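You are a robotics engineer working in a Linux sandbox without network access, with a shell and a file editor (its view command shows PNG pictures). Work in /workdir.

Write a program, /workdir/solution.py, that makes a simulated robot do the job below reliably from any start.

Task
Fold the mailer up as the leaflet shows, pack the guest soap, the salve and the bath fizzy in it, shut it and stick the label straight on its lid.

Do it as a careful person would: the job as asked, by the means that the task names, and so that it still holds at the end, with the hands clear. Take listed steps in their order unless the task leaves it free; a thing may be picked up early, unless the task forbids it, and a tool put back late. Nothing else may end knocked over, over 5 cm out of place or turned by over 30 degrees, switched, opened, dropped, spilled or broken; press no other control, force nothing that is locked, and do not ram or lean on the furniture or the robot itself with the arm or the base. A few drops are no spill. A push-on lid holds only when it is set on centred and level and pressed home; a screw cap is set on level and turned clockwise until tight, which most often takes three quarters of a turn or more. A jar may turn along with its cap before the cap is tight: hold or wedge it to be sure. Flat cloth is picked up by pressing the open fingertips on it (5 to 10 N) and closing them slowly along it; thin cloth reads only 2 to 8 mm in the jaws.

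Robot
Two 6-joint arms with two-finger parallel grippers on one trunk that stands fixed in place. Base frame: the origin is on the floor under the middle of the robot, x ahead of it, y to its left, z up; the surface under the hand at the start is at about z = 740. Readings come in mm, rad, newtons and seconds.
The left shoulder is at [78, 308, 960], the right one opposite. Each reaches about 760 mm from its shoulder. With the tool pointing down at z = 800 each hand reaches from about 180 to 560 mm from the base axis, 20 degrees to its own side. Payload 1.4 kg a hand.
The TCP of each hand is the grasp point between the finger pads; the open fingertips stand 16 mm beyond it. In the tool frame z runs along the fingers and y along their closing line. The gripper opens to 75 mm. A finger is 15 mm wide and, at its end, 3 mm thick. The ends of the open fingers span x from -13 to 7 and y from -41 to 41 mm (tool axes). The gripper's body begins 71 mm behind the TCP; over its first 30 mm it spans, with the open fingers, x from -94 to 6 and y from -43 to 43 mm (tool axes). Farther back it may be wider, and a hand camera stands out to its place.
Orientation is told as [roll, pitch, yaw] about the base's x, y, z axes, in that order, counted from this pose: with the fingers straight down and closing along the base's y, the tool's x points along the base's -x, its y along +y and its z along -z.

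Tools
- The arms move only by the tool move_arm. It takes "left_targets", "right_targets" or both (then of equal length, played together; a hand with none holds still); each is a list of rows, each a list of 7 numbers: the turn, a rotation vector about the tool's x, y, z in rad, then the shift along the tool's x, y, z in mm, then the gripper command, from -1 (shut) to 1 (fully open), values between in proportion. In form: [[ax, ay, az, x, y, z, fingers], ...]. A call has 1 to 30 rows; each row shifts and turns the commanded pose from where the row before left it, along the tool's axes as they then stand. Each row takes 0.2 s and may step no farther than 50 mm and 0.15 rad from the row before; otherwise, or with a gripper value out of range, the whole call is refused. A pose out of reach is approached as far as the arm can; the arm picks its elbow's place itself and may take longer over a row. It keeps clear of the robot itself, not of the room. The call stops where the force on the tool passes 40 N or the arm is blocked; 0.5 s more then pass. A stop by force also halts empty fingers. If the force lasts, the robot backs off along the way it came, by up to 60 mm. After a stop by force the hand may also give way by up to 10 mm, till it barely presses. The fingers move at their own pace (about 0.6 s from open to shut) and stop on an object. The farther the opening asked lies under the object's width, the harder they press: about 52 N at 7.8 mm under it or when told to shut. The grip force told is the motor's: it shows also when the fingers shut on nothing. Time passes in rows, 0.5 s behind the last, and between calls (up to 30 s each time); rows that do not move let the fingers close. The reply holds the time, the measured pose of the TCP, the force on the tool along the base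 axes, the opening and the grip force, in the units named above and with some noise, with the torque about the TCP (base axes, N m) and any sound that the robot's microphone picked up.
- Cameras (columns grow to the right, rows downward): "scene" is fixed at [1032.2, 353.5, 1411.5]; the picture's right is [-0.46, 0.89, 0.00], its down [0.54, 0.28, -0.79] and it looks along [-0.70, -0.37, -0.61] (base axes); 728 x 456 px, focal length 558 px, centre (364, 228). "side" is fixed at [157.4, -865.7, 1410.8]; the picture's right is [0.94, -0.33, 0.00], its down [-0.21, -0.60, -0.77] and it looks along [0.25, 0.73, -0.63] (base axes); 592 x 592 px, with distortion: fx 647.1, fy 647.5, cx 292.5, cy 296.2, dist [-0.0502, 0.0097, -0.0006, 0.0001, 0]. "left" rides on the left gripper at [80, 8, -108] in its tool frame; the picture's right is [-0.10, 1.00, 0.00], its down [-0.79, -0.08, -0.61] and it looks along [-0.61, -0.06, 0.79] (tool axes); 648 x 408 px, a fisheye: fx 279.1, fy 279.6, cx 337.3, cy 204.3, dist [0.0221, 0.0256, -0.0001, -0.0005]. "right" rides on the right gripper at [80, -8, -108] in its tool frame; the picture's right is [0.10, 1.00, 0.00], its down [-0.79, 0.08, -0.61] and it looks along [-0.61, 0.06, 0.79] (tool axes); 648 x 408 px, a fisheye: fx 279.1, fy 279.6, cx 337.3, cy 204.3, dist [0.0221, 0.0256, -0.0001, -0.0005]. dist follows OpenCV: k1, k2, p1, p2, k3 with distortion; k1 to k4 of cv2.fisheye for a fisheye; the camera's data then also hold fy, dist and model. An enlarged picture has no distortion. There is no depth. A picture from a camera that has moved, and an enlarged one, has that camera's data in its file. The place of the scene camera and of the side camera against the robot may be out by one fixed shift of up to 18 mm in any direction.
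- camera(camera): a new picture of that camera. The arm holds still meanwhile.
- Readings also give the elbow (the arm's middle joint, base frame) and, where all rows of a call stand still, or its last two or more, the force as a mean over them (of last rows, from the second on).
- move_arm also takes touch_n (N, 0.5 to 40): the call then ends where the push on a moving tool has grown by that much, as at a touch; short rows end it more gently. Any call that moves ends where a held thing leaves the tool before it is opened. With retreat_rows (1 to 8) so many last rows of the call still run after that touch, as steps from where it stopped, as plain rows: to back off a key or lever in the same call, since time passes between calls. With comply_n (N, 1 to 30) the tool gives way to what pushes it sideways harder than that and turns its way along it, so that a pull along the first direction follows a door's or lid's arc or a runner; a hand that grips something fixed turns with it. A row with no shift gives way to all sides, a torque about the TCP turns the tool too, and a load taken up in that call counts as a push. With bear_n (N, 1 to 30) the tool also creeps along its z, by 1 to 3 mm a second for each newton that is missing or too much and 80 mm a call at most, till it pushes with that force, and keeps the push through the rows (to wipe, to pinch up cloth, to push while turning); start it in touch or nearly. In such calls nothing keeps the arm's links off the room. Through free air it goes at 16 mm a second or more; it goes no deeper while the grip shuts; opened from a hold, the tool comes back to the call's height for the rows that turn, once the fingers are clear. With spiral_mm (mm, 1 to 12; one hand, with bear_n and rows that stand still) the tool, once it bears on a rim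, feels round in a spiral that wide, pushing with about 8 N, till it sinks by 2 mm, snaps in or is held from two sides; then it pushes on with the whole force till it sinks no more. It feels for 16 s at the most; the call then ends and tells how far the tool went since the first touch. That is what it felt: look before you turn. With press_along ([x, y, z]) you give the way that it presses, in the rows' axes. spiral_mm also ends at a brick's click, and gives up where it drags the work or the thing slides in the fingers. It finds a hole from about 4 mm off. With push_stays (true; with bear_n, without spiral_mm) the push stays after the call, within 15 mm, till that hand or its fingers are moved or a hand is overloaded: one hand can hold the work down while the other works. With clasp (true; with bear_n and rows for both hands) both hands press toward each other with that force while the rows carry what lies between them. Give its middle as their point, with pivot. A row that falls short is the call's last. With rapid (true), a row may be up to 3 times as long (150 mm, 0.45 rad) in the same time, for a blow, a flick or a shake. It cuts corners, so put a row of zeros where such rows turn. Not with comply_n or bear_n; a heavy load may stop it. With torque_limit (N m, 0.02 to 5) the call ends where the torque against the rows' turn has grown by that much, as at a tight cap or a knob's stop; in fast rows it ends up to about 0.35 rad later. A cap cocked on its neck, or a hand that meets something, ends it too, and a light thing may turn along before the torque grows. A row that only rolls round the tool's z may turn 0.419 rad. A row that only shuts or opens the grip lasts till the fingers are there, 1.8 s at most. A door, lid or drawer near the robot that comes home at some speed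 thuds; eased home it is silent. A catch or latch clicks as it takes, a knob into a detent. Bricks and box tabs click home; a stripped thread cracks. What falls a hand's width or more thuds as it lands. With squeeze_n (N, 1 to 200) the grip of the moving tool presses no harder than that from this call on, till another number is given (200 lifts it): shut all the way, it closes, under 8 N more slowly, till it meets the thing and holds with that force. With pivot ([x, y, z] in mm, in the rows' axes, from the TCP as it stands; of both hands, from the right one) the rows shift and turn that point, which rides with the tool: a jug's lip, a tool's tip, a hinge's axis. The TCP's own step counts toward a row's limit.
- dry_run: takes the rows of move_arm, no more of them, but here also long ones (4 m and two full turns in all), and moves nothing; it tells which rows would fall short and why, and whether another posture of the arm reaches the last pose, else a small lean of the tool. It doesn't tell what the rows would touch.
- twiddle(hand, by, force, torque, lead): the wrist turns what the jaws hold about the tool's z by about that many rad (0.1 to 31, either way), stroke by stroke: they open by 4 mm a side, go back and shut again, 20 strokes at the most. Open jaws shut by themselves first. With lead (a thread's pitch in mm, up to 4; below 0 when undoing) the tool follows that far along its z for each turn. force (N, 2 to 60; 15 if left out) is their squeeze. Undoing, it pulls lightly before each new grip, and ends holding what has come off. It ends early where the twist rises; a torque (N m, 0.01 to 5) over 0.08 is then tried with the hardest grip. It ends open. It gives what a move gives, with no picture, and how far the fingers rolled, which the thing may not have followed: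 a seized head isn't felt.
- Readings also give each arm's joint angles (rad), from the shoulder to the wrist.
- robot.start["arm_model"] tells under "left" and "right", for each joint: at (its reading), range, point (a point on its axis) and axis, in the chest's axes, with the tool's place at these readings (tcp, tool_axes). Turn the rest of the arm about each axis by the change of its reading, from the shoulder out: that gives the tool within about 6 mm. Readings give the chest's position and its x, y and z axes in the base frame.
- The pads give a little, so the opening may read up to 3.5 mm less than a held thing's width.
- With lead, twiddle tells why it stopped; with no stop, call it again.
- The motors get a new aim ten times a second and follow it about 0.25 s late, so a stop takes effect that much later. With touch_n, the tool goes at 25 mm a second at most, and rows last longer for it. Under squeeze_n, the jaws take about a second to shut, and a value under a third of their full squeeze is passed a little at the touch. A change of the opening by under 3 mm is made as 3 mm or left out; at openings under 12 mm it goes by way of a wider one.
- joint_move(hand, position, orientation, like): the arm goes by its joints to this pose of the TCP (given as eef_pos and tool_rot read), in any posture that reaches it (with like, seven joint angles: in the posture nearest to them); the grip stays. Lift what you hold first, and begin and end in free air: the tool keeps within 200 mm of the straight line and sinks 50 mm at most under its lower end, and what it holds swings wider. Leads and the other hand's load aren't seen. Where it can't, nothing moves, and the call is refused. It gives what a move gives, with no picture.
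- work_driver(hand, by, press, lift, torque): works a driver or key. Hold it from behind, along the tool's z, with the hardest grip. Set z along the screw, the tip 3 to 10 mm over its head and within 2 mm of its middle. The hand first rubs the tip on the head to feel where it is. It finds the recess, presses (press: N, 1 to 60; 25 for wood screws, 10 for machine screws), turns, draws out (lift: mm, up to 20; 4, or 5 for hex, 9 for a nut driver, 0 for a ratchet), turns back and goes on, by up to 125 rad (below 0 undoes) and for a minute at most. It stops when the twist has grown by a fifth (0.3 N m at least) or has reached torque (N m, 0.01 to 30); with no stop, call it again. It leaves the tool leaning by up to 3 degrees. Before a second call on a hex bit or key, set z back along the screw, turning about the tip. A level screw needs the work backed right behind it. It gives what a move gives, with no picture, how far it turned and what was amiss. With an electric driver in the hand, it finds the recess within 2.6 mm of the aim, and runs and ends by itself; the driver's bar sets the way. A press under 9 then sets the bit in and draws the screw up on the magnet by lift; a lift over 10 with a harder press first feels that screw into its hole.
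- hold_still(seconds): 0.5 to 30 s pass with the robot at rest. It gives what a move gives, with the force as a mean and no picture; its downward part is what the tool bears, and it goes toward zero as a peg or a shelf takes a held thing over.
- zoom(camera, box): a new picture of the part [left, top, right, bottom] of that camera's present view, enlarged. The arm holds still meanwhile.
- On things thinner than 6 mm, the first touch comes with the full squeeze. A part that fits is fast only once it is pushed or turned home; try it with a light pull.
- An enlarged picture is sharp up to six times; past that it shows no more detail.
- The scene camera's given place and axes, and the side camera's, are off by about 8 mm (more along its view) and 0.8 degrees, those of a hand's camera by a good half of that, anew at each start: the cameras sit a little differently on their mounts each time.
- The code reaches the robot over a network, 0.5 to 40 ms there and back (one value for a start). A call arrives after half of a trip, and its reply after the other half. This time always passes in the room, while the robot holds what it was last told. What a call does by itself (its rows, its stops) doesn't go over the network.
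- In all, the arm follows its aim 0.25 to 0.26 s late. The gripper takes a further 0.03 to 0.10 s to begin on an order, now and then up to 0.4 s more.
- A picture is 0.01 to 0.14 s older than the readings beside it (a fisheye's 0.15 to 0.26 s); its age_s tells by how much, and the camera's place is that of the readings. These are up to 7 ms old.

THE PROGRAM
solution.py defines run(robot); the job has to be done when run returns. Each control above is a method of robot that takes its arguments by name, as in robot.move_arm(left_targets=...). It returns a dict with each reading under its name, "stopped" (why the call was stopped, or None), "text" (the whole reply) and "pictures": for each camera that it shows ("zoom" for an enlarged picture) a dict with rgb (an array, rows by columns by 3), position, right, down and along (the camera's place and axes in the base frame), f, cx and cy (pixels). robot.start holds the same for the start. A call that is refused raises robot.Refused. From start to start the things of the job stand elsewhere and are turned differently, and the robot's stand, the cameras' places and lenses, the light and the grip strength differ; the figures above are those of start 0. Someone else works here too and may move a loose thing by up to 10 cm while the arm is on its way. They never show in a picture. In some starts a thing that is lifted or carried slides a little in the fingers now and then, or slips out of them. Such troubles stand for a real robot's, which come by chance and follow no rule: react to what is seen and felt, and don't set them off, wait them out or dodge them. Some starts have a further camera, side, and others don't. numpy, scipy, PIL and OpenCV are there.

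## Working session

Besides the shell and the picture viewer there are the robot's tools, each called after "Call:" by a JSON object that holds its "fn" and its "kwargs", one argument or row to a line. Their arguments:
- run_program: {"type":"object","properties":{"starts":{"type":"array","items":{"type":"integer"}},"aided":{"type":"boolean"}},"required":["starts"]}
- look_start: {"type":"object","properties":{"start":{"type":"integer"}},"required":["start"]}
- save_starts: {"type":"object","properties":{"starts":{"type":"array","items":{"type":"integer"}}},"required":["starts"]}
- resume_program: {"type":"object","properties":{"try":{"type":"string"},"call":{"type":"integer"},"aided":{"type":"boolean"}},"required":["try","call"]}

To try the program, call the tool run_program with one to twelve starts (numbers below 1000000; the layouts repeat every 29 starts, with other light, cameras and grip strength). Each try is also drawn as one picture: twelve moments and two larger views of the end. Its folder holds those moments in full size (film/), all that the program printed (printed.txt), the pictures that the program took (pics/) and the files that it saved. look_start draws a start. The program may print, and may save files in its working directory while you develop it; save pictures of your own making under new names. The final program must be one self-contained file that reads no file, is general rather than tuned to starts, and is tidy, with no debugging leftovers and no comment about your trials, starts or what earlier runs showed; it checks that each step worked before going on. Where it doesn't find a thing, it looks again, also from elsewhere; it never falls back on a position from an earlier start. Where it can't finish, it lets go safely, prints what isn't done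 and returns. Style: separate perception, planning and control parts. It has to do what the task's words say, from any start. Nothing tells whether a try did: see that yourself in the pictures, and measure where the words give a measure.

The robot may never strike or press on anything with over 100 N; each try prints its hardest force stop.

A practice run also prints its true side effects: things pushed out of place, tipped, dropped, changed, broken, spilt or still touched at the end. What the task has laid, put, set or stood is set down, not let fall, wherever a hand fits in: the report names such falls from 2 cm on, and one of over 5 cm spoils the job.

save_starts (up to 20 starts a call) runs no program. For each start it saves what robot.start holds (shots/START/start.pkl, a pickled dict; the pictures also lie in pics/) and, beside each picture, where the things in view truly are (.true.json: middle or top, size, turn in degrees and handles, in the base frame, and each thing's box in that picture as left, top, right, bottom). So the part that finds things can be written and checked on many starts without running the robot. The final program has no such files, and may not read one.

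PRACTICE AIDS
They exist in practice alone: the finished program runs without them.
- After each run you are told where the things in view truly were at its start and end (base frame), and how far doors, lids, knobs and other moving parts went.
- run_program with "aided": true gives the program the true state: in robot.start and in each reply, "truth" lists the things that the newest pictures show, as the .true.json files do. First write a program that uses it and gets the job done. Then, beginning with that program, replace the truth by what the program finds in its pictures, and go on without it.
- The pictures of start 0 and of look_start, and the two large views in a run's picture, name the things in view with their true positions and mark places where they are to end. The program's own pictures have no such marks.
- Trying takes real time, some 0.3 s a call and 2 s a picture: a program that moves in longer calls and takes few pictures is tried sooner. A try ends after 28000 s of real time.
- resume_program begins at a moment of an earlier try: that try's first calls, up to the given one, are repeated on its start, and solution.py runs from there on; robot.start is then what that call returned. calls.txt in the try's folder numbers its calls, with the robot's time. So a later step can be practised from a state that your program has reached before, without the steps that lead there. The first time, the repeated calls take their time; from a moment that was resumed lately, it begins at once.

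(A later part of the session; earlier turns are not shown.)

```bash
cd /workdir && cat src/50_control.py src/55_worker.py exp/dev.py exp/all.py
```

```text
# ======================================================================================
# Control
# ======================================================================================

def read_tip(reply, hand):
    """A hand's fingertip pose as its motors tell it."""
    roll, pitch, yaw = reply[f"{hand}_tool_rot"]
    axes = (rotation((0, 0, yaw)) @ rotation((0, pitch, 0)) @ rotation((roll, 0, 0))
            @ np.diag([-1.0, 1.0, -1.0]))
    return pose(reply[f"{hand}_eef_pos"], axes) @ pose(TIP_FROM_TCP)


class Rig:
    """Moves the hands to true poses and takes pictures whose cameras stand at true poses."""

    ROW_SECONDS, ROWS_PER_CALL = 0.2, 30

    def __init__(self, robot):
        self.robot = robot
        self.readings = {k: v for k, v in robot.start.items() if k != "pictures"}
        self.lenses = {name: View(picture) for name, picture in robot.start["pictures"].items()}
        self.fixed = {name: np.eye(4) for name in self.lenses if name not in HANDS}
        self.gains = {name: white_balance(view) for name, view in self.lenses.items()}
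        self.clicks = 0
        self.unsure = set()
        self.command = {hand: self.read(hand) for hand in HANDS}
        self.opening = {hand: FULL_GAP for hand in HANDS}
        self.models = {hand: ArmModel(hand, inverse(self.read(hand)) @ self.lenses[hand].pose)
                       for hand in HANDS}

    def read(self, hand):
        return read_tip(self.readings, hand)

    def tip(self, hand):
        return self.models[hand].true_pose(self.read(hand))

    def aim(self, hand):
        return self.models[hand].true_pose(self.command[hand])

    def gap(self, hand):
        return self.readings[f"{hand}_finger_gap"]

    def force(self, hand):
        return np.array(self.readings[f"{hand}_contact_force"])

    def note(self, reply):
        self.readings.update({k: v for k, v in reply.items() if k != "pictures"})
        self.clicks += sum(line.count("click") for line in reply["text"].splitlines() if line.startswith("heard"))
        return reply["stopped"]

    def camera_pose(self, camera):
        if camera in HANDS:
            return self.models[camera].camera_on(self.tip(camera))
        return self.fixed[camera] @ self.lenses[camera].pose

    def look(self, camera, points=None):
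        """A new picture; with points, an enlarged one that just holds them."""
        lens = self.lenses[camera]
        told = self.read(camera) @ self.models[camera].mount if camera in HANDS else lens.pose
        true = self.camera_pose(camera)
        if points is None:
            view = View(self.robot.camera(camera=camera)["pictures"][camera])
        else:
            pixels = lens.pixels(apply(lens.pose @ inverse(true), points))
            low = np.clip(pixels.min(0), 0, lens.size - 24)
            high = np.clip(pixels.max(0), low + 24, lens.size)
            box = [int(v) for v in (*low, *high)]
            view = View(self.robot.zoom(camera=camera, box=box)["pictures"]["zoom"])
        view.pose = true @ inverse(told) @ view.pose
        view.rgb = (view.rgb * self.gains[camera]).astype(np.float32)
        return view

    def wait(self, seconds=0.5):
        self.note(self.robot.hold_still(seconds=seconds))

    def aim_anew(self, hand):
        """Rows are relative, and a stop leaves it unknown to what; so the aim is then given outright."""
        axes = self.command[hand][:3, :3] @ np.diag([-1.0, 1.0, -1.0])
        angles = np.r_[np.arctan2(axes[2, 1], axes[2, 2]), -np.arcsin(axes[2, 0]), np.arctan2(axes[1, 0], axes[0, 0])]
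        with contextlib.suppress(self.robot.Refused):
            if not self.note(self.robot.joint_move(hand=hand, position=apply(self.command[hand], -TIP_FROM_TCP).tolist(),
                                                   orientation=angles.tolist(), like=self.readings[f"{hand}_joint angles"])):
                self.unsure.remove(hand)

    def move(self, paths, speed=150.0, **options):
        """Play a list of (true pose, opening) for one hand or both."""
        aims = subdivide({hand: [(self.aim(hand), self.opening[hand])] + path for hand, path in paths.items()},
                         speed * self.ROW_SECONDS, 0.13)
        aims = {hand: [(within_reach(hand, self.models[hand].read_pose(tip)), opening) for tip, opening in rows]
                for hand, rows in aims.items()}
        while any(aims.values()):
            aims = subdivide({hand: [(self.command[hand], self.opening[hand])] + rows for hand, rows in aims.items()},
                             46, 0.145)
            done = self.play({hand: rows[:self.ROWS_PER_CALL] for hand, rows in aims.items()}, **options)
            aims = {hand: rows[done:] for hand, rows in aims.items()}

    def play(self, aims, **options):
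        """One call of move_arm through these (read pose, opening) rows; returns how many it got through."""
        targets = {}
        for hand in sorted(self.unsure):
            self.aim_anew(hand)
        for hand, rows in aims.items():
            tcps = [tip @ pose(-TIP_FROM_TCP) for tip, _ in [(self.command[hand], None)] + rows]
            steps = [inverse(a) @ b for a, b in zip(tcps, tcps[1:])]
            targets[f"{hand}_targets"] = [
                [*rotation_vector(step[:3, :3]).tolist(), *step[:3, 3].tolist(),
                 float(np.clip(2 * opening / FULL_GAP - 1, -1, 1))]
                for step, (_, opening) in zip(steps, rows)]
        stopped = self.note(self.robot.move_arm(**targets, **options))
        cut_short = [int(row) for row in re.findall(r"\brow (\d+)", self.readings["text"])]
        done = max(cut_short, default=len(rows))
        for hand, rows in aims.items():
            self.command[hand], self.opening[hand] = rows[done - 1]
            short = f"{hand} hand out of reach" in self.readings["text"]
            if short and separation(self.command[hand], self.read(hand))[0] > 20:
                stopped = stopped or "out of reach"
            if short or stopped:
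                self.unsure.add(hand)
                self.command[hand] = self.read(hand)
        if stopped and "left the tool" not in stopped:
            raise Failure(f"an arm was held up ({stopped})")
        return done


def subdivide(paths, *longest):
    """Rows that lead along paths of (pose, opening) in step, none longer than these mm and rad."""
    rows = {hand: [] for hand in paths}
    for index in range(1, max(map(len, paths.values()))):
        legs = {hand: (path + index * path[-1:])[index - 1:index + 1] for hand, path in paths.items()}
        spans = np.array([separation(start[0], end[0]) for start, end in legs.values()])
        count = max(1, int(np.ceil((spans / longest).max())))
        for hand, ((start, was), (end, opening)) in legs.items():
            rows[hand] += [(blend(start, end, share), was + share * (opening - was))
                           for share in np.arange(1, count + 1) / count]
    return rows


def attempts(trouble, count=3):
    """The tries for a step; it has failed unless the loop over them is left early."""
    yield from range(count)
    raise Failure(trouble)


def require(condition, trouble):
    if not condition:
        raise Failure(trouble)


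class Worker:
    """Plays strokes on the mailer, and keeps track of where it lies and how far it is folded."""

    def __init__(self, robot):
        self.rig = Rig(robot)
        self.room = Room()
        self.box = on_table(0, 0, 0)
        self.angles = {}
        self.last = {}

    def look(self, camera):
        self.rig.wait()
        return self.rig.look(camera)

    def mailer_views(self):
        self.rig.wait()
        points = apply(self.box, 1.25 * mailer_points(self.angles))
        return {camera: self.rig.look(camera, None if camera in HANDS else points) for camera in self.rig.lenses}

    def observe(self, hand=None, *creases):
        """Measure where the mailer lies, where this hand is beside it, and how these creases stand."""
        for attempt in attempts("the mailer doesn't look as it should", 4):
            fit = MailerFit(self.mailer_views(), self.box, self.angles, creases)
            fit.cover(wide=attempt > 0)
            fit.sharpen()
            box, angles = fit.state(fit.x)
            nearby = separation(box, self.box)[0] < 35
            self.rebase(box)
            if nearby and fit.fits():
                break
        self.angles |= {name: angles[name] for name in creases}
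        if hand:
            self.rig.models[hand].correct(self.rig.read(hand), fit.hand_error(hand, self.rig.tip(hand)))

    def rebase(self, box):
        """The box is found to be here; what the hands were last told stays the same in the room."""
        change = inverse(box) @ self.box
        for hand, step in self.last.items():
            self.last[hand] = for_hand(hand, placed(change, for_hand(hand, [step])))[0]
        self.box = box

    def obstacles(self, hand):
        other = OTHER[hand]
        return np.vstack([other_arm_balls(other, self.rig.tip(other), self.rig.gap(other)),
                          mailer_balls(self.box, self.angles)])

    def travel(self, goals, opening=0.0, speed=230, **options):
        routes = {hand: self.room.route(hand, self.rig.aim(hand), goal, max(opening, self.rig.gap(hand)),
                                        self.obstacles(hand)) for hand, goal in goals.items()}
        self.rig.move({hand: [(tip, self.rig.opening[hand] if 2 * index + 1 < len(route) else opening)
                              for index, tip in enumerate(route)] for hand, route in routes.items()}, speed, **options)

    def rest(self, *hands):
        self.travel({hand: rest_pose(hand) for hand in hands or HANDS})

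    def path(self, hand, stroke):
        return [(pushing(hand, self.box @ step.pose, self.box[:3, :3] @ step.force), step.opening)
                for step in for_hand(hand, stroke)]

    def here(self, hand):
        """The waypoint at which a hand is aimed now."""
        step = Waypoint((0, 0, 0), 0, opening=self.rig.opening[hand])
        return for_hand(hand, [step.but(pose=inverse(self.box) @ self.rig.aim(hand))])[0]

    def go_both(self, strokes, speed=50, **options):
        self.last.update({hand: stroke[-1] for hand, stroke in strokes.items()})
        self.rig.move({hand: self.path(hand, stroke) for hand, stroke in strokes.items()}, speed, **options)

    def go(self, hand, stroke, speed=50, **options):
        self.go_both({hand: stroke}, speed, **options)

    def approach(self, hand, step):
        self.travel({hand: self.path(hand, [step])[0][0]}, step.opening, squeeze_n=200)

    def line_up(self, hand, step, *creases):
        """Travel to a waypoint and look at the mailer from there, till it is found where it was expected."""
        for _ in attempts("the mailer doesn't stay in its place"):
            self.approach(hand, step)
            expected = self.box
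            self.observe(hand, *creases)
            if np.dot(separation(expected, self.box), (1, 150)) < 20:
                break

    def do(self, hand, stroke, speed=50, **options):
        self.line_up(hand, stroke[0])
        self.go(hand, stroke, speed, **options)

    def held_up(self, hand):
        """By how much (mm) something keeps a hand above its last waypoint."""
        self.rig.wait()
        return self.rig.tip(hand)[2, 3] - TABLE_Z - self.last[hand].pose[2, 3]

    def withdraw(self, hand, *shifts):
        self.go(hand, [self.last[hand].but(shift, force=np.zeros(3)) for shift in shifts], 120)

    def let_go(self, hand, opening=45, back=90):
        apart = self.here(hand).but((0, 0, 4), opening=opening)
        self.go(hand, [apart] * 3 + [apart.but(back=back)], 100)

    def holds(self, hand, thickness=CARD, tolerance=2.0):
        self.rig.wait()
        return abs(self.rig.gap(hand) - thickness) < tolerance

    @contextlib.contextmanager
    def pinned(self, hand, spots, stroke, *folds, against=(0, 0)):
        """This hand holds the mailer down, out of the way of the other's stroke and of these folds."""
        other = OTHER[hand]
        obstacles = np.vstack([mailer_balls(self.box, self.angles | fold) for fold in ({}, *folds)]
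                              + [other_arm_balls(other, self.box @ step.pose, step.opening)
                                 for step in for_hand(other, stroke)])
        pin = plan_pin(self.room, hand, self.box, spots, obstacles[obstacles[:, 2] > TABLE_Z + 5], against)
        self.approach(hand, pin[0])
        self.go(hand, pin, 80)
        yield
        self.withdraw(hand, (0, 0, 6), (0, 0, 70))

    def drag(self, strokes):
        """Both hands slide the mailer over the table, and make up for what their soft joints lag behind."""
        self.travel({hand: self.path(hand, stroke)[0][0] for hand, stroke in strokes.items()})
        self.go_both({hand: stroke[1:2] for hand, stroke in strokes.items()}, 100)
        self.go_both({hand: stroke[2:-2] for hand, stroke in strokes.items()}, 30)
        ends = {hand: self.box @ for_hand(hand, stroke)[-3].pose for hand, stroke in strokes.items()}
        for _ in range(2):
            self.rig.wait()
            self.rig.move({hand: [(pose((*(end - self.rig.tip(hand))[:2, 3], 0)) @ self.rig.aim(hand), 0.0)]
                           for hand, end in ends.items()}, 30)
        self.go_both({hand: stroke[-2:] for hand, stroke in strokes.items()}, 120)

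    def better_place(self, *stages):
        """Where the mailer has more room for the first of these stages; None if it does well where it is."""
        present = room_for(self.room, stages[0], self.box).min()
        if present < 20:
            goal = plan_place(self.room, self.box, *stages)
            if room_for(self.room, stages[0], goal).min() > present + 3:
                return goal
        return None

    def carry(self, hand, goal, lift=5):
        """The hand that holds the mailer takes it to this place, if one is given."""
        if goal is not None:
            held = self.last[hand]
            lifted = held.but((0, 0, lift), force=np.zeros(3))
            self.go(hand, [lifted])
            self.box = goal
            self.go(hand, [lifted, held])




import pickle, base64, zlib, io, sys, time, traceback
np.set_printoptions(suppress=True, linewidth=170, precision=1)
SHORT={'front wall':'front','back wall':'back','lid':'lid'}
def tname(n):
    n=n.replace('mailer ','')
    return SHORT.get(n,n.replace('wall top','top').replace(' wall','').replace('lid wing','flap').replace('lid ','').replace('tuck flap','tuck'))
def abbr(n): return ''.join(w[0] for w in n.split()) if ' ' in n else n
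def say(*a):
    with open('log.txt','a') as f: f.write(" ".join(str(x) for x in a).replace("np.float64","")+'\n')
def fmt(v,d=0): return ','.join(f'{x:.{d}f}' for x in v)
class Counter:
    def __init__(s,robot,n=0): s._r=robot; s.n=n; s.start=robot.start; s.Refused=robot.Refused; s.truth=robot.start.get('truth',[])
    def __getattr__(s,k):
        f=getattr(s._r,k)
        def g(**kw):
            try: r=f(**kw)
            except s.Refused as e: say('   !! refused',k,e); raise
            s.n+=1
            if 'truth' in r: s.truth=r['truth']
            extra=[l for l in r['text'].split('\n') if not l.startswith(('left_','right_','clock','chest','left joints','right joints','taken','stops so far','hardest press')) and 'times;' not in l]
            if extra and k in('move_arm','hold_still','joint_move'): say('   !![%d]'%s.n,' | '.join(extra)[:200])
            return r
        return g
def tangles(job): return {tname(t['name']):t['now'] for t in job.rig.robot.truth if 'now' in t}
def tbox(job):
    for t in job.rig.robot.truth:
        if t['name']=='mailer': return np.array([*t['centre'],t['yaw'],t['tilt']])
def where():
    f=sys._getframe(2); out=[]
    while f and len(out)<2:
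        if f.f_code.co_name in Job.__dict__ or f.f_code.co_name in('carry','pinned','let_go'): out.append(f.f_code.co_name)
        f=f.f_back
    return out[0] if out else ''
def status(job,tag,hands=HANDS):
    r=job.rig; b=tbox(job); G=job.__dict__.get('gauge'); A=tangles(job); old=job.__dict__.setdefault('told',{})
    ch={k:v for k,v in A.items() if abs(v-old.get(k,0))>1.5}; old.update(ch)
    say(f'#{r.robot.n} t{r.readings["clock"]:.0f} {tag}',*[f"{h[0].upper()}({fmt(apply(inverse(job.box),r.tip(h)[:3,3]))}) F({fmt(r.force(h)@job.box[:3,:3])}) g{r.gap(h)}" for h in hands],'|',' '.join(f'{abbr(k)}={v:.0f}' for k,v in ch.items()),
        '' if b is None or G is None else f'| off {fmt(place_of(inverse(job.box)@G@on_table(b[0],b[1],b[3])))} z{b[2]-741:.0f} tilt{b[4]:.0f}')
NP=[0]
def peek(job,tag,at=(0,20,60),rad=190,cams=None):
    ims=[]
    for c in cams or job.rig.fixed:
        v=_look(job.rig,c,None if c in HANDS else apply(job.box,np.array(at)+rad*np.r_[np.eye(3),-np.eye(3)]*[1,1,.6]))
        ims.append(cv2.resize(v.rgb,(int(v.size[0]*400/v.size[1]),400),interpolation=cv2.INTER_AREA))
    NP[0]+=1; cv2.imwrite(f'p{NP[0]:02d}_{tag}.png',np.clip(np.hstack(ims)[:,:,::-1],0,255).astype(np.uint8))
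class Pk(pickle.Pickler):
    def persistent_id(s,o): return o.__name__ if isinstance(o,type) and globals().get(o.__name__) is o else None
class Up(pickle.Unpickler):
    def persistent_load(s,n): return globals()[n]
def checkpoint(job,name):
    job.rig.wait(); r=job.rig; rb=r.robot; r.robot=None
    for v in r.lenses.values(): v.rgb=None; v.__dict__.pop('colours',None)
    f=io.BytesIO(); Pk(f).dump(job); r.robot=rb
    pickle.dump(dict(n=rb.n,blob=f.getvalue(),name=name),open(f'ck_{name}.pkl','wb')); say('=====',name,'call',rb.n)
JOB=[None]
def begin(robot):
    if not STATE: job,name=Job(Counter(robot)),'survey'
    else:
        st=pickle.loads(zlib.decompress(base64.b64decode(STATE))); name=st['name']
        job=Up(io.BytesIO(st['blob'])).load(); job.rig.robot=Counter(robot,st['n'])
    JOB[0]=job; job.next=name; return job
def est(job,h):
    rig=job.rig; q=joint_angles(h,rig.read(h)); t,P,D=arm_chain(q); tau=(joint_angles(h,rig.command[h])-q)*JOINT_STIFFNESS
    W=1/(np.radians([.2,.25,.2,.35,.25,.4])*JOINT_STIFFNESS)
    return ((np.linalg.lstsq(np.cross(D,t[:3,3]-P)/1000*W[:,None],tau*W,rcond=None)[0]*(1,SIDE[h],1))@job.box[:3,:3]).round()
_look=Rig.look; OBS=[0,None]
def look(rig,c,points=None):
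    v=_look(rig,c,points); job=JOB[0]; d=dict(v.__dict__); d['rgb']=None
    d.update(cam=c,tag=where(),obs=OBS[1],n=rig.robot.n,gain=rig.gains[c],truth=rig.robot.truth,tips={h:(rig.tip(h),rig.gap(h)) for h in HANDS},box=job.box,angles=dict(job.angles),gauge=job.__dict__.get('gauge'))
    d['rgb']=cv2.imencode('.jpg',np.clip(np.round(v.rgb/rig.gains[c]),0,255).astype(np.uint8),[cv2.IMWRITE_JPEG_QUALITY,96,cv2.IMWRITE_JPEG_SAMPLING_FACTOR,cv2.IMWRITE_JPEG_SAMPLING_FACTOR_444])[1]
    with open('views.pkl','ab') as f: pickle.dump(d,f)
    v.truth=rig.robot.truth; return v
Rig.look=look
_go=Worker.go_both
def go_both(job,strokes,speed=50,**o):
    r=_go(job,strokes,speed,**o); status(job,where(),list(strokes)); return r
Worker.go_both=go_both
_wait=Rig.wait
def wait(rig,seconds=0.5):
    _wait(rig,seconds)
    if seconds>2: status(JOB[0],'held')
Rig.wait=wait
def true_state(job,views):
    T={t['name']:t for v in views for t in v.truth}; m=T.get('mailer')
    if m is None: return None,{}
    P={tname(n):t for n,t in T.items() if 'now' in t}; A={n:t['now'] for n,t in P.items()}|{'pitch':m['tilt']}; B=on_table(*m['centre'][:2],m['yaw'])
    for w in('front','back'):
        ears=[n for n in P if n.endswith(w+' ear') or w=='back' and 'flap' in n]
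        if w not in P and ears:
            def err(a):
                fr=panel_frames(job.angles|A|{w:a}); return sum(np.linalg.norm(apply(B@fr[n],[*(PANELS[n].outline.min(0)+PANELS[n].outline.max(0))/2,1.5])-P[n]['centre'])**2 for n in ears)
            A[w]=float(min(np.arange(0,140),key=err))
    return job.gauge@B,A
_observe=Worker.observe; _views=Worker.mailer_views; SEEN=[None]
def mailer_views(job,*a): SEEN[0]=_views(job,*a); return SEEN[0]
Worker.mailer_views=mailer_views
def observe(job,hand=None,*names):
    OBS[1]=(job.rig.robot.n,hand,names); was=job.box; t=time.process_time(); tip=job.rig.tip(hand or 'left')
    _observe(job,hand,*names)
    OBS[1]=None; B,A=true_state(job,SEEN[0].values()) if 'gauge' in job.__dict__ else (None,{})
    e=np.zeros(3) if B is None else place_of(inverse(B)@job.box); dt=(job.rig.tip(hand or 'left')-tip)[:3,3]@job.box[:3,:3]
    say(f'#{job.rig.robot.n}   observe',where(),hand,fmt(place_of(job.box)),'moved',fmt(place_of(inverse(was)@job.box)),' '.join(f'{abbr(n)}={job.angles.get(n,0):.0f}'+(f'({A[n]:.0f})' if n in A else '') for n in names),
        'ERR '+fmt(e,1) if abs(e).max()>2.2 else '','trim '+fmt(dt) if abs(dt).max()>2.5 else '',f'{time.process_time()-t:.1f}s')
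Worker.observe=observe
def spy(name,show):
    f=globals()[name]
    def g(*a,**k):
        t=time.process_time(); r=f(*a,**k); say('   ',name,show(r,*a),f'{time.process_time()-t:.1f}s'); return r
    globals()[name]=g
spy('plan_place',lambda r,room,box,stage,*l:f'{stage} {fmt(place_of(box))} ({room_for(room,stage,box).min():.0f}) -> {fmt(place_of(r))} ({room_for(room,stage,r).min():.0f})')
spy('plan_heave',lambda r,*a:[fmt(x) for x in r]); spy('plan_second_heave',lambda r,*a:r); spy('plan_label',lambda r,*a:r); spy('calibrate',lambda r,m,s,*a:(len(s),fmt(place_of(r[0])),round(r[1],2)))
spy('find_goods',lambda r,*a:{k:fmt(place_of(v)) for k,v in r.items()}); spy('find_label',lambda r,*a:{k:fmt(place_of(v)) for k,v in r.items()}); spy('find_leaflet',lambda r,*a:fmt(place_of(r)))
_held=Worker.held_up
def held_up(job,hand): r=_held(job,hand); say('    held_up',round(r,1)); return r
Worker.held_up=held_up
_fit=fit_thing
def fit_thing(views,name,guess,*a):
    r=_fit(views,name,guess,*a)
    if sys._getframe(1).f_code.co_name in Job.__dict__: say('    fit',name,None if r is None else fmt([*place_of(inverse(guess)@r),(inverse(guess)@r)[2,3]],1))
    return r
def steps(job,until=None):
    names=[s.__name__ for p in STEPS.values() for s in p]
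    try:
        for n in names[names.index(job.next):]:
            if n!=job.next: checkpoint(job,n)
            if n==until: break
            getattr(job,n)()
            if n=='survey' and tbox(job) is not None: b=tbox(job); job.gauge=job.box@inverse(on_table(b[0],b[1],b[3]))
        else: checkpoint(job,'end')
        say('FINISHED')
    except Failure as e: say('FAILED',n,e); status(job,'at'); peek(job,'fail',cams=list(job.rig.lenses))
    except Exception: say('FAILED',n,traceback.format_exc())
def close(job,tag,cam,at,rad=15):
    v=_look(job.rig,cam,np.array(at)+rad*np.r_[np.eye(3),-np.eye(3)]); NP[0]+=1; cv2.imwrite(f'p{NP[0]:02d}_{tag}.png',np.clip(v.rgb[:,:,::-1],0,255).astype(np.uint8))
def run(robot): steps(begin(robot))
```

```bash
cd /workdir && cat vw.py rep.py py build.py s.sh lg.sh; ls runs | tail -20; ls runs/085_start6
```

```text
import sys; sys.path.insert(0,'/workdir')
from lib import *
import lib,pickle,glob,time
np.set_printoptions(suppress=True, linewidth=170, precision=1)
def load(d,want=''):
    out=[]
    with open(d+'/views.pkl','rb') as f:
        while True:
            try: x=pickle.load(f)
            except EOFError: return out
            if want in x['tag']:
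                v=View.__new__(View); v.__dict__.update(x); v.rgb=cv2.imdecode(x['rgb'],1).astype(np.float32); out.append(v)
def montage(ims,cols,w=480,name='/workdir/tmp/m.png'):
    ims=[cv2.resize(np.clip(i,0,255).astype(np.uint8),(w,int(i.shape[0]*w/i.shape[1])),interpolation=cv2.INTER_AREA) for i in ims]; h=max(i.shape[0] for i in ims)
    ims=[np.pad(i,((0,h-i.shape[0]),(0,0),(0,0))) for i in ims]; ims+=[ims[0]*0]*(-len(ims)%cols)
    cv2.imwrite(name,np.vstack([np.hstack(ims[i:i+cols]) for i in range(0,len(ims),cols)])[:,:,::-1])
def tr(V,name):
    for v in V:
        for t in v.truth:
            if t['name']==name: return np.array([*t['centre'][:2],t['yaw']])
import io
class Up(pickle.Unpickler):
    def persistent_load(s,n): return getattr(lib,n)
def ck(path): return Up(io.BytesIO(pickle.load(open(path,'rb'))['blob'])).load()
L=pickle.load(open('/workdir/tmp/layouts.pkl','rb'))
def start_views(s):
    V={c:View(p) for c,p in pickle.load(open(f'/workdir/shots/{s}/start.pkl','rb'))['pictures'].items()}
    for v in V.values(): v.rgb=v.rgb*white_balance(v)
    return V
def true_room(s):
    l=L[s]; r=Room(); G={n:on_table(*p[:2],y)@pose((0,0,5)) for n,(p,y) in l['goods'].items()}
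    r.furnish(l['label']@pose((0,0,75)),G,l['leaflet']); r.table_edge=apply(l['box'],mailer_points({}))[:,0].min()-10; r.goods=G; return r
SHORT={'front wall':'front','back wall':'back','lid':'lid'}
def tname(n):
    n=n.replace('mailer ','')
    return SHORT.get(n,n.replace('wall top','top').replace(' wall','').replace('lid wing','flap').replace('lid ','').replace('tuck flap','tuck'))
def abbr(n): return ''.join(w[0] for w in n.split()) if ' ' in n else n
def observations(d):
    """lazy list of observations: dict(n,hand,names,tag,raw views)"""
    out={}
    with open(d+'/views.pkl','rb') as f:
        while True:
            try: x=pickle.load(f)
            except EOFError: break
            if x['obs']: out.setdefault(x['obs'][0],[]).append(x)
    return out
def decode(xs):
    V={}
    for x in xs:
        v=View.__new__(View); v.__dict__.update(x); v.rgb=(cv2.imdecode(x['rgb'],1)*x['gain']).astype(np.float32); V[x['cam']]=v
    return V
def true_state(V):
    v0=list(V.values())[0]
    T={t['name']:t for v in V.values() for t in v.truth}; m=T.get('mailer')
    P={tname(n):t for n,t in T.items() if 'now' in t}; A={n:t['now'] for n,t in P.items()}|{'pitch':m['tilt']}; B=on_table(*m['centre'][:2],m['yaw'])
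    for w in('front','back'):
        ears=[n for n in P if n.endswith(w+' ear') or w=='back' and 'flap' in n]
        if w not in P and ears:
            def err(a):
                fr=panel_frames(v0.angles|A|{w:a}); return sum(np.linalg.norm(apply(B@fr[n],[*(PANELS[n].outline.min(0)+PANELS[n].outline.max(0))/2,1.5])-P[n]['centre'])**2 for n in ears)
            A[w]=float(min(np.arange(0,140),key=err))
    return v0.gauge@B,A
def wire(v,box,angles,col=(255,0,0),im=None):
    im=np.clip(v.rgb,0,255).astype(np.uint8).copy() if im is None else im; fr=panel_frames(angles)
    for n,p in PANELS.items(): cv2.polylines(im,[np.round(16*v.pixels(apply(box@fr[n],rim(p.outline,1.5)))).astype(np.int32)],True,col,1,cv2.LINE_AA,4)
    return im
def rep(f,*pairs):
    s=open(f).read()
    for a,b in zip(pairs[::2],pairs[1::2]):
        assert a in s,(f,a); s=s.replace(a,b)
    open(f,'w').write(s)
def cut(f,a,b,new):
    s=open(f).read(); i=s.index(a); j=s.index(b,i+1) if b else len(s); open(f,'w').write(s[:i]+new+s[j:])
#!/bin/bash
cd /workdir; cat src/*.py > lib.py; PYTHONPATH=$PYTHONPATH:/workdir:/workdir/tmp OMP_NUM_THREADS=1 python "$@"
import sys, glob, base64, zlib, pickle
# build.py [experiment.py [checkpoint.pkl]]
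src=''.join(open(f).read() for f in sorted(glob.glob('/workdir/src/*.py')))
open('/workdir/lib.py','w').write(src)
if len(sys.argv)>1:
    st=''
    if len(sys.argv)>2:
        raw=open(sys.argv[2],'rb').read(); st=base64.b64encode(zlib.compress(raw)).decode(); print('resume at call',pickle.loads(raw)['n'])
    src+=f'\nSTATE="{st}"\n'+open('/workdir/exp/dev.py').read()+open(sys.argv[1]).read()
else: src=src.rstrip()+'\n'
compile(src,'solution.py','exec'); open('/workdir/solution.py','w').write(src)
#!/bin/bash
# s.sh [n lines] [run]: summary of the newest run's starts
cd /workdir; R=${2:-$(ls runs | tail -1 | cut -d_ -f1)}; date +%H:%M
for D in runs/${R}_*; do echo "--- $D"; grep -a '!!' $D/log.txt | grep -av 'heard: click\|left the tool' | cut -c1-170 | head -5; tail -${1:-4} $D/log.txt | cut -c1-200; done
#!/bin/bash
# lg.sh run start [from] [to]
A=1; [ -n "$3" ] && A="/= $3/"
sed -n "$A,/= ${4:-zzz}/p" /workdir/runs/$1_start$2/log.txt | grep -av 'pinned\|moved -\?[01],-\?[01],-\?0   ' | sed 's/-0\b\([^.]\)/0\1/g; s/| off -\?[01],-\?[01],0 z[01] tilt0//; s/ z[01] tilt0//; s/ 0\.[0-9]s$//; s/|  |/|/; s/ t[0-9]\+ / /; s/the commanded pose is now.*//; s/|\s*$//' | cut -c1-150
079_start7
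080_start7
081_start7
082_start7
083_start0
083_start1
083_start3
083_start4
083_start5
083_start8
084_start4
085_start1
085_start10
085_start17
085_start2
085_start3
085_start4
085_start6
085_start8
086_start4
calls.txt
ck_explore.pkl
ck_place_blank.pkl
ck_raise_walls.pkl
film.png
log.txt
p01_fail.png
printed.txt
solution.py
views.pkl
```

```bash
cd /workdir && cat tmp/pl3.py tmp/q5.py; tail -15 runs/085_start6/log.txt; tail -8 runs/085_start10/log.txt
```

```text
from vw import *
if 'l2' not in L[0]:
    for s in L: L[s]['l2']=1; L[s]['leaflet']=on_table(*{0:(640,-225,-88),2:(675,-275,-88),7:(750,-165,-96),9:(645,-120,-78),17:(580,-165,-92),18:(780,15,-84)}.get(s,(true_room(s).table_edge+480,-100,-90)))
    pickle.dump(L,open('tmp/layouts.pkl','wb'))
names=list(STAGES)
for s in [int(a) for a in sys.argv[1:]] or L:
    r=true_room(s); B=L[s]['box']; t=time.time(); out=f'{s:2d} e{r.table_edge:3.0f} l{L[s]["leaflet"][0,3]:.0f}'
    for i,n in enumerate(names):
        B=plan_place(r,B,n,*names[i+1:i+2+(n=="ears")]); m=room_for(r,n,B); out+=' |%4.0f%5.0f%5.0f:%3.0f#%-2d'%(*place_of(B),m.min(),m.argmin())
    print(out,round(time.time()-t))
from vw import *
D=pickle.load(open('runs/086_start4/dry.pkl','rb')); job=ck('runs/085_start4/ck_explore.pkl'); M=job.rig.models
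def first(t):
    m=re.search(r'fall short: row ([\d, \-to]+)',t)
    return None if not m else int(re.findall(r'\d+',m.group(1))[0])
def gap(pa,i,read):
    B=[arm_balls(h,joint_angles(h,M[h].read_pose(pa[h][i][0]) if read else pa[h][i][0]),pa[h][i][1]) for h in HANDS]
    G=cdist(B[0][:,:3],B[1][:,:3])-B[0][:,3:]-B[1][:,3]; return '%3.0f b%d,%d'%(G.min(),*np.unravel_index(G.argmin(),G.shape))
if __name__=='__main__':
  last=None
  for k,n,p,pa,t in D:
    if k!='arms': continue
    f=first(t); i=29 if f is None else f-1
    print(('\n'+f'{n:7s}' if n!=last else ''),f'| {f} {gap(pa,i,0)} r{gap(pa,i,1)}', '' if f is None or 'other arm' in t else t[30:70],end=''); last=n
  print(); print([t for *_,t in D if 'other arm' in t][0][:400])
#97 t125 place_blank L(-160,-42,2) F(-0,2,0) g0.0 R(201,105,3) F(0,-5,5) g0.0 |  | off 17,22,15 z1 tilt0
#102 t130 place_blank L(-163,-37,82) F(-0,1,-2) g0.0 R(201,102,84) F(1,0,-3) g0.0 |  | off 17,22,15 z1 tilt0
#107   observe place_blank None 245,-89,-85 moved 17,22,15    0.9s
#109 t138 place_blank L(-194,-2,10) F(-1,-1,3) g0.0 R(195,0,10) F(-1,-0,2) g0.0 |  | off 0,1,-0 z1 tilt0
#110 t140 place_blank L(-189,-8,3) F(-2,-2,1) g0.0 R(198,25,2) F(-1,-4,3) g0.0 |  | off 2,3,2 z1 tilt0
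#115 t146 place_blank L(-191,-5,83) F(-1,-0,-4) g0.0 R(196,17,82) F(1,1,-4) g0.0 |  | off 2,3,2 z1 tilt0
#120   observe place_blank None 246,-90,-83 moved 2,2,2    1.2s
#122 t154 place_blank L(-195,-3,12) F(-1,1,3) g0.0 R(195,0,11) F(-1,-1,3) g0.0 |  | off 1,1,0 z1 tilt0
#123 t156 place_blank L(-190,4,2) F(3,2,-1) g0.0 R(196,18,2) F(1,-3,3) g0.0 |  | off 2,4,1 z1 tilt0
#128 t162 place_blank L(-195,-1,82) F(0,-0,-2) g0.0 R(195,9,83) F(1,0,-3) g0.0 |  | off 2,4,1 z1 tilt0
#133   observe place_blank None 249,-91,-83 moved 1,3,1    1.1s
===== raise_walls call 135
    plan_place walls 249,-91,-83 (-41) -> 374,-15,-90 (26) 2.5s
FAILED raise_walls the lid's flap is out of reach
#135 t168 at L(-392,92,218) F(0,0,-3) g0.0 R(223,11,219) F(0,3,1) g0.0 |  | off 1,1,1 z1 tilt0
#96 t113 place_blank L(-194,0,12) F(-0,-0,3) g0.0 R(194,1,10) F(0,-1,3) g0.0 |  | off -0,0,-0 z0 tilt0
#97 t120 place_blank L(-170,131,3) F(0,-3,4) g0.0 R(174,-50,2) F(1,1,2) g0.0 |  | off -3,22,-21 z1 tilt0
#102 t124 place_blank L(-171,129,84) F(0,1,-3) g0.0 R(177,-47,82) F(0,1,-3) g0.0 |  | off -3,22,-21 z1 tilt0
#107   observe place_blank None 286,-65,-82 moved -3,22,-21    1.0s
===== raise_walls call 109
    plan_place walls 286,-65,-82 (-38) -> 372,-58,-91 (24) 2.6s
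FAILED raise_walls the lid's flap is out of reach
#109 t132 at L(-371,56,220) F(1,4,1) g0.0 R(243,-28,218) F(-1,1,-2) g0.0 |  | off -0,-0,-0 z1 tilt0
```

```bash
cd /workdir && cat > tmp/r1.py <<'E'
from vw import *
for s in (6,10,1,8,2,3,4,17):
    job=ck(f'runs/085_start{s}/ck_raise_walls.pkl'); room,box=job.room,job.box
    goal=job.better_place('walls','ears'); goal=box if goal is None else goal
    print(s,place_of(box),place_of(goal),'leaflet',place_of(job.leaflet),'edge',round(room.table_edge),'label',place_of(job.label),room_for(room,'flat',box))
    best=[]
    for wall,slant,flap in itertools.product(range(94,70,-4),range(-10,55,4),range(40,-1,-8)):
        bent=np.array([wall,flap,slant])
        for first in (50,55,60,65):
            flat=(0,first,slant)
            slack,leant=(flat+(bent-flat)*(sprung_back(wall)-less)/wall for less in (0,25)); slack[1]=25
            m=lambda B,S:min(room.margin('right',B@st.pose) for st in S)
            a=m(box,swing_lid(flat,bent)[::2]+[holding_flap(*bent)])
            if a>0: b=m(goal,[holding_flap(*slack),holding_flap(*leant)]); best.append((round(min(a,b)),round(a),round(b),wall,flap,slant,first))
    print('  ',sorted(best)[::-1][:4])
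E
./py tmp/r1.py; grep -a 'plan_place\|plan_heave\|plan_second' runs/085_start*/log.txt | cut -c6-150
```

```text
6 [249.2 -90.9 -82.6] [373.9 -15.4 -90.3] leaflet [ 570. -110.  -88.] edge 85 label [ 386.2 -413.1  -60. ] [ 58.3 278.5 116.   52.   46.   70.6  52.2  47.2  47.2  47.2  47.2  41.   27.5  42.   36.9  21.3  52.6  12.7  44.6  66.1]
   [(10, 11, 10, 74, 40, -2, 65), (8, 8, 10, 78, 40, 2, 65), (7, 11, 7, 74, 40, -2, 60), (7, 10, 7, 86, 32, 10, 65)]
10 [285.8 -65.1 -82.2] [372.  -58.3 -90.6] leaflet [640. -35. -94.] edge 100 label [ 372.6 -356.5 -110.5] [ 28.2 320.9 116.   52.   46.   55.4  52.2  47.2  47.2  47.2  47.2  64.   37.3  55.4  43.8  35.2  53.2  25.1  30.1  39.9]
   [(1, 16, 1, 74, 32, -2, 65), (1, 16, 1, 74, 32, -2, 60), (1, 16, 1, 74, 32, -2, 55), (1, 16, 1, 74, 32, -2, 50)]
1 [368.5 -69.4 -97.3] [368.5 -69.4 -97.3] leaflet [740. -35. -80.] edge 269 label [ 503.6 -429.2 -101.5] [124.  148.1  36.5  44.8  45.1  34.1  42.   41.6  41.6  42.4  42.4  48.6  48.   53.9  47.   24.4  73.5  25.6  70.1  78. ]
   [(27, 37, 27, 74, 32, 2, 65), (27, 37, 27, 74, 32, 2, 60), (27, 37, 27, 74, 32, 2, 55), (27, 37, 27, 74, 32, 2, 50)]
8 [269.4 -85.7 -81.9] [372.6 -41.  -90.5] leaflet [580. -95. -82.] edge 100 label [ 430.5 -410.9  -62.5] [ 46.1 289.4 116.   52.   46.   62.4  52.2  47.2  47.2  47.2  47.2  49.1  35.6  46.   42.4  24.7  64.   18.5  45.7  66.3]
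   [(25, 25, 26, 74, 40, 2, 65), (24, 25, 24, 74, 40, 2, 60), (22, 22, 26, 78, 40, 6, 65), (22, 22, 23, 78, 40, 6, 60)]
2 [ 270.7 -112.6  -86.8] [ 367.6 -176.1  -99.1] leaflet [ 680. -275.  -88.] edge 212 label [ 474.9 -509.3 -128.5] [ 24.1  67.1 109.1  52.   46.   68.2  52.2  47.2  47.2  47.2  47.2  67.   48.   59.3  47.   46.8  79.   12.9  43.   65.3]
   [(31, 31, 34, 74, 40, 14, 65), (30, 30, 34, 74, 40, 14, 60), (30, 30, 33, 78, 40, 14, 65), (30, 30, 33, 78, 40, 14, 60)]
3 [372.6 -65.2 -98.6] [372.6 -65.2 -98.6] leaflet [730. -45. -98.] edge 272 label [ 501.2 -439.   -72. ] [ 88.6 151.2  32.5  40.7  41.   34.3  42.2  41.7  41.7  42.6  42.6  48.3  35.   56.3  47.   26.5  68.4  22.8  72.1  79.7]
   [(29, 36, 29, 74, 32, 2, 65), (29, 36, 29, 74, 32, 2, 60), (29, 36, 29, 74, 32, 2, 55), (29, 36, 29, 74, 32, 2, 50)]
4 [318.4 -76.3 -93.5] [371.9 -98.6 -93.2] leaflet [680. -55. -92.] edge 158 label [ 451.3 -436.3 -106. ] [ 35.1 270.8  81.2  52.   46.   60.3  52.2  47.2  47.2  47.2  47.2  67.   48.   59.3  47.   46.8  79.   16.6  60.   74. ]
   [(27, 36, 27, 78, 32, 10, 65), (27, 36, 27, 78, 32, 10, 60), (27, 36, 27, 78, 32, 10, 55), (27, 36, 27, 78, 32, 10, 50)]
17 [ 294.1 -139.   -95.8] [372.  -86.7 -96.1] leaflet [ 590. -160.  -92.] edge 58 label [ 436.2 -516.   -56. ] [ 24.1 421.9  52.7  52.   46.   70.   52.2  47.2  47.2  47.2  47.2  45.4  31.4  50.8  45.8  29.2  63.1  13.   45.   66.2]
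   [(22, 22, 25, 74, 40, 6, 65), (22, 22, 22, 74, 40, 6, 60), (20, 20, 25, 78, 40, 10, 65), (19, 22, 19, 74, 40, 6, 55)]
085_start1/log.txt:    plan_place flat 416,-58,-77 (-133) -> 371,-71,-98 (25) 2.8s
085_start1/log.txt:    plan_heave ['0,50,6', '86,24,6', '49,25,6', '24,43,6'] 2.1s
085_start1/log.txt:    plan_second_heave ((56, 24, 22), (116, -7, 22), (76, 0, 22)) 0.0s
085_start1/log.txt:    plan_place ears 361,-62,-98 (5) -> 360,-56,-91 (26) 6.2s
085_start1/log.txt:    plan_place lid 359,-64,-89 (1) -> 375,13,-91 (21) 2.8s
085_start10/log.txt:    plan_place flat 267,-78,-61 (-33) -> 300,-62,-85 (26) 1.9s
085_start10/log.txt:    plan_place walls 286,-65,-82 (-38) -> 372,-58,-91 (24) 2.6s
085_start17/log.txt:    plan_place flat 217,-198,-112 (-45) -> 298,-139,-95 (16) 2.2s
085_start17/log.txt:    plan_place walls 294,-139,-96 (-32) -> 372,-87,-96 (26) 3.2s
085_start17/log.txt:    plan_heave ['0,55,10', '82,32,10', '47,25,10', '22,49,10'] 2.2s
085_start17/log.txt:    plan_second_heave ((56, 24, 26), (116, -7, 26), (76, 0, 26)) 0.1s
085_start17/log.txt:    plan_place ears 359,-83,-96 (10) -> 366,-78,-95 (24) 6.7s
085_start2/log.txt:    plan_place flat 383,-165,-59 (-148) -> 271,-109,-87 (15) 2.0s
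085_start2/log.txt:    plan_place walls 271,-113,-87 (-38) -> 368,-176,-99 (22) 2.5s
085_start2/log.txt:    plan_heave ['0,50,14', '86,32,14', '49,25,14', '24,45,14'] 1.4s
085_start2/log.txt:    plan_second_heave ((56, 24, 42), (116, -7, 42), (80, 0, 42)) 0.5s
085_start2/log.txt:    plan_place ears 357,-172,-103 (-17) -> 348,-166,-93 (11) 5.0s
085_start2/log.txt:    plan_place right side 351,-171,-92 (13) -> 353,-173,-94 (18) 3.8s
085_start2/log.txt:    plan_place packing 350,-175,-94 (-19) -> 356,-145,-90 (26) 3.3s
085_start2/log.txt:    plan_place lid 357,-146,-90 (-35) -> 382,-63,-85 (8) 2.8s
085_start3/log.txt:    plan_place flat 416,-48,-102 (-26) -> 371,-72,-98 (25) 1.9s
085_start3/log.txt:    plan_heave ['0,50,6', '86,24,6', '49,25,6', '24,43,6'] 2.3s
085_start3/log.txt:    plan_second_heave ((56, 24, 22), (116, -7, 22), (76, 0, 22)) 0.0s
085_start3/log.txt:    plan_place ears 363,-61,-101 (-2) -> 363,-54,-91 (29) 7.9s
085_start4/log.txt:    plan_place flat 324,-84,-118 (-81) -> 331,-74,-91 (27) 2.5s
085_start4/log.txt:    plan_place walls 318,-76,-94 (-24) -> 372,-99,-93 (25) 1.8s
085_start4/log.txt:    plan_heave ['0,50,10', '94,24,10', '54,25,10', '29,42,10'] 0.0s
085_start4/log.txt:    plan_second_heave ((56, 24, 34), (116, -7, 34), (76, 0, 34)) 0.1s
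085_start4/log.txt:    plan_place ears 362,-94,-96 (17) -> 357,-91,-92 (26) 5.1s
085_start4/log.txt:    plan_place right side 362,-90,-92 (0) -> 349,-79,-93 (16) 3.6s
085_start4/log.txt:    plan_place left side 353,-81,-92 (19) -> 354,-87,-90 (26) 2.4s
085_start4/log.txt:    plan_place packing 344,-91,-90 (16) -> 376,-24,-90 (49) 2.7s
085_start4/log.txt:    plan_place lid 377,-27,-90 (13) -> 375,13,-91 (22) 2.8s
085_start6/log.txt:    plan_place flat 226,-69,-100 (-189) -> 251,-90,-82 (15) 1.7s
085_start6/log.txt:    plan_place walls 249,-91,-83 (-41) -> 374,-15,-90 (26) 2.5s
085_start8/log.txt:    plan_place flat 267,-111,-61 (-26) -> 278,-86,-84 (21) 1.7s
085_start8/log.txt:    plan_place walls 269,-86,-82 (-38) -> 373,-41,-91 (26) 3.2s
085_start8/log.txt:    plan_heave ['0,50,6', '82,40,6', '47,25,6', '22,47,6'] 2.5s
085_start8/log.txt:    plan_second_heave ((56, 24, 38), (116, -7, 38), (80, 0, 38)) 0.3s
085_start8/log.txt:    plan_place ears 356,-41,-85 (12) -> 359,-21,-92 (25) 4.9s
085_start8/log.txt:    plan_place right side 361,-22,-90 (14) -> 359,-11,-92 (26) 3.5s
085_start8/log.txt:    plan_place lid 353,-15,-91 (-1) -> 376,13,-90 (21) 2.6s
```

```bash
cd /workdir && cat >> vw.py <<'E'
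def why(room,hand,tip,opening=None):
    a=joint_angles(hand,tip); e=2*np.degrees(np.r_[a-JOINT_LOW,JOINT_HIGH-a]); C={f'J{e.argmin()%6+1}{"-+"[e.argmin()//6]}':e.min(),'reach':10+spare_reach(a)}
    B=arm_balls(hand,a); d=B[:,2]-TABLE_Z-B[:,3]; C[f'table{d.argmin()}']=d.min()
    for n,(f,m,h) in room.blocks.items():
        d=box_distance((B[:,:3]-f[:3,3])@f[:3,:3],m,h)-B[:,3]; C[f'{n[:4]}{d.argmin()}']=d.min()
    k=min(C,key=C.get); return f'{C[k]:.0f}{k}'
E
cat > tmp/r1.py <<'E'
from vw import *
for s in (6,10):
    job=ck(f'runs/085_start{s}/ck_raise_walls.pkl'); room,box=job.room,job.box
    goal=job.better_place('walls','ears'); goal=box if goal is None else goal
    for slant in range(-10,40,8):
        print(s,slant,*[why(room,'right',box@holding_flap(w,f,slant).pose) for w,f in ((0,55),(40,45),(82,36),(82,24))],'|',*[why(room,'right',goal@holding_flap(w,f,slant).pose) for w,f in ((47,25),(22,47),(22,60))])
E
./py tmp/r1.py
```

```text
6 -10 52feed9 53J5- -145J4- -221J4- | 22table0 31leaf5 45leaf5
6 -2 49leaf11 56J5- -40J4- -20J5- | 30J5- 15leaf5 29leaf5
6 6 21leaf11 61J5- 13J3+ -4J5- | 32J5- -1leaf5 12leaf5
6 14 -5leaf11 67J5- 25J3+ 12J5- | 37J5- -16leaf5 -4leaf5
6 22 -28leaf11 74J5- 37J3+ 29J5- | 28leaf11 -36leaf11 -23leaf11
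6 30 -40J4+ 78J4+ 49J3+ 45J5- | 9leaf11 -29leaf11 -20leaf11
6 38 -52J4+ 55J4+ 60J3+ 61J5- | -8leaf11 -22leaf11 -17J4+
10 -10 53feed0 46labe0 -104J4- -134J4- | 8feed0 38feed0 62feed0
10 -2 53table2 38labe0 -31J4- -10J4- | -1feed0 39feed0 68feed0
10 6 35leaf11 38feed0 25J3+ 3J5- | -8feed0 46feed0 65leaf5
10 14 -14J3- 43feed0 32labe0 -3labe0 | -1feed0 35leaf11 50leaf5
10 22 -25J4+ 54feed0 36labe0 5labe0 | 15feed0 -14J3- 16reach
10 30 -38J4+ 69feed0 47labe0 24labe0 | 32feed0 -14J3- -14J3-
10 38 -51J4+ 44J4+ 62labe0 44labe0 | 4J4+ -27J4+ -21J4+
```

```bash
cd /workdir && cat > tmp/r2.py <<'E'
from q5 import *
room=job.room; room.blocks={'trunk':room.blocks['trunk']}
for rec in D:
    if rec[0]!='body': continue
    k,h,op,tips,t=rec; f=first(t)
    if f is None or 'body' not in t: print(h[0],'-',(t[:60] if f else ''),end=' ; '); continue
    tip=tips[f-1]; rd=M[h].read_pose(tip)
    B=arm_balls(h,joint_angles(h,rd),op); d=room.clearance(B[:,:3])-B[:,3]
    print('\n',h[0],f,tip[:3,3].round(),'true',why(room,h,tip),'read',why(room,h,rd),'ball',B[d.argmin()].round(),round(d.min()),end='')
E
./py tmp/r2.py; echo; sed -n 1,40p exp/e51.py | grep -n -i body -B8 | tail -14
```

```text
 r 23 [ 250. -109.  780.] true 4trun10 read -10trun10 ball [161. -62. 836.  14.] -10r -  ; l -  ; 
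 l 29 [208.  40. 764.] true -1trun8 read 6trun8 ball [174.  41. 858.  14.] 3l -  ; 
 r 11 [334. -57. 793.] true 2trun4 read 0trun4 ball [162.  -7. 888.  34.] 0l -  ; 
 r 30 [201. -35. 817.] true 4trun2 read 18trun2 ball [163. -28. 860.  10.] -2l -  ; r -  ; 
 l 21 [264.   6. 774.] true -6trun3 read 2trun3 ball [186. -51. 868.  30.] 2r -  ; r -  ; l -  ; 
 r 24 [ 243. -241.  805.] true 21trun0 read 22trun0 ball [ 114. -279.  897.   21.] 22r -  ; 
 r 12 [ 327. -186.  816.] true 4trun0 read -3trun0 ball [ 170. -183.  867.   21.] -3
 l 14 [313.  19. 763.] true -12trun0 read -5trun0 ball [173.  58. 807.  21.] -5
 r 14 [313. -62. 769.] true 16trun0 read -1trun0 ball [ 177. -149.  785.   21.] -1
 l 18 [285.  -5. 781.] true -8trun6 read 2trun6 ball [173. -37. 802.  14.] 2
 r 16 [299.  -9. 797.] true 14trun6 read -0trun6 ball [171.  59. 824.  14.] 0l -  ; 
 l 13 [320. 239. 814.] true -3trun0 read 2trun0 ball [180. 191. 847.  21.] 2
 r 19 [ 278. -145.  802.] true 6trun6 read -5trun6 ball [164. -84. 861.  14.] -5
 l 25 [236. 270. 823.] true 27J3+ read 32J3+ ball [112. 254. 915.  21.] 40r -  ; r -  ; r -  ; r -  ; l -  ; r -  ; l -  ; r -  ; l -  ; l -  ; r -  ; l -  ; 
 r 16 [ 299. -129.  747.] true 4trun0 read -2trun0 ball [ 176. -109.  852.   21.] -2
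 l 15 [306.  67. 784.] true -5trun4 read 4trun4 ball [192. -33. 868.  34.] 4r - right hand would fall short: row 29, 30 (row 29: joint 6 at  ; 
 r 29 [208.  31. 784.] true 5trun0 read -6trun0 ball [167. -92. 865.  21.] -6
 l 27 [222.  54. 791.] true -17trun10 read -7trun10 ball [164.  17. 855.  14.] -7r -  ; l -  ; 
 r 14 [313. -61. 768.] true 3trun0 read -6trun0 ball [172. -51. 853.  21.] -6l -  ; r -  ; 
 r 16 [ 299. -174.  845.] true 5trun6 read -5trun6 ball [ 165. -125.  859.   14.] -5
 l 15 [306. 290. 759.] true -5trun0 read 1trun0 ball [179. 276. 846.  21.] 1r -  ; l -  ; 
 l 30 [201. 125. 826.] true 6trun6 read 6trun6 ball [152.  48. 862.  14.] -6
 r 21 [ 264. -258.  833.] true 6trun6 read -3trun6 ball [ 167. -155.  857.   14.] -3l -  ; 
 l 13 [320. -27. 787.] true -13trun0 read -5trun0 ball [173.  -0. 792.  21.] -5
 r 29 [ 208. -254.  782.] true 14trun8 read 15trun2 ball [ 167. -202.  870.   14.] 5r -  ; l -  ; 
 r 29 [ 208. -238.  769.] true 3trun10 read -7trun10 ball [ 164. -176.  842.   14.] -7l -  ; l -  ; l -  ; l -  ; 
20-            out.append(('arms',n,p,paths,t))
21-    for k in range(150):
22-        h=HANDS[k%2]; y=-SIDE[h]*rng.uniform(-40,330); head=rng.uniform(-180,180); lean=rng.uniform(-55,25),rng.uniform(-35,35)
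23-        tip=grip((340,y,TABLE_Z+rng.uniform(5,130)),head,lean); op=rng.choice([0,40])
24-        tips=[pose((-x,0,60*(i==0)))@tip for i,x in enumerate(np.r_[-60,-60,np.linspace(-50,139,28)])]
25-        if min(joint_margin(h,t) for t in tips[::5])<0.1: continue
26-        try: t=dry(job,{h:[(t,op) for t in tips]})
27-        except robot.Refused as e: t=str(e)
28:        out.append(('body',h,op,tips,t))
```

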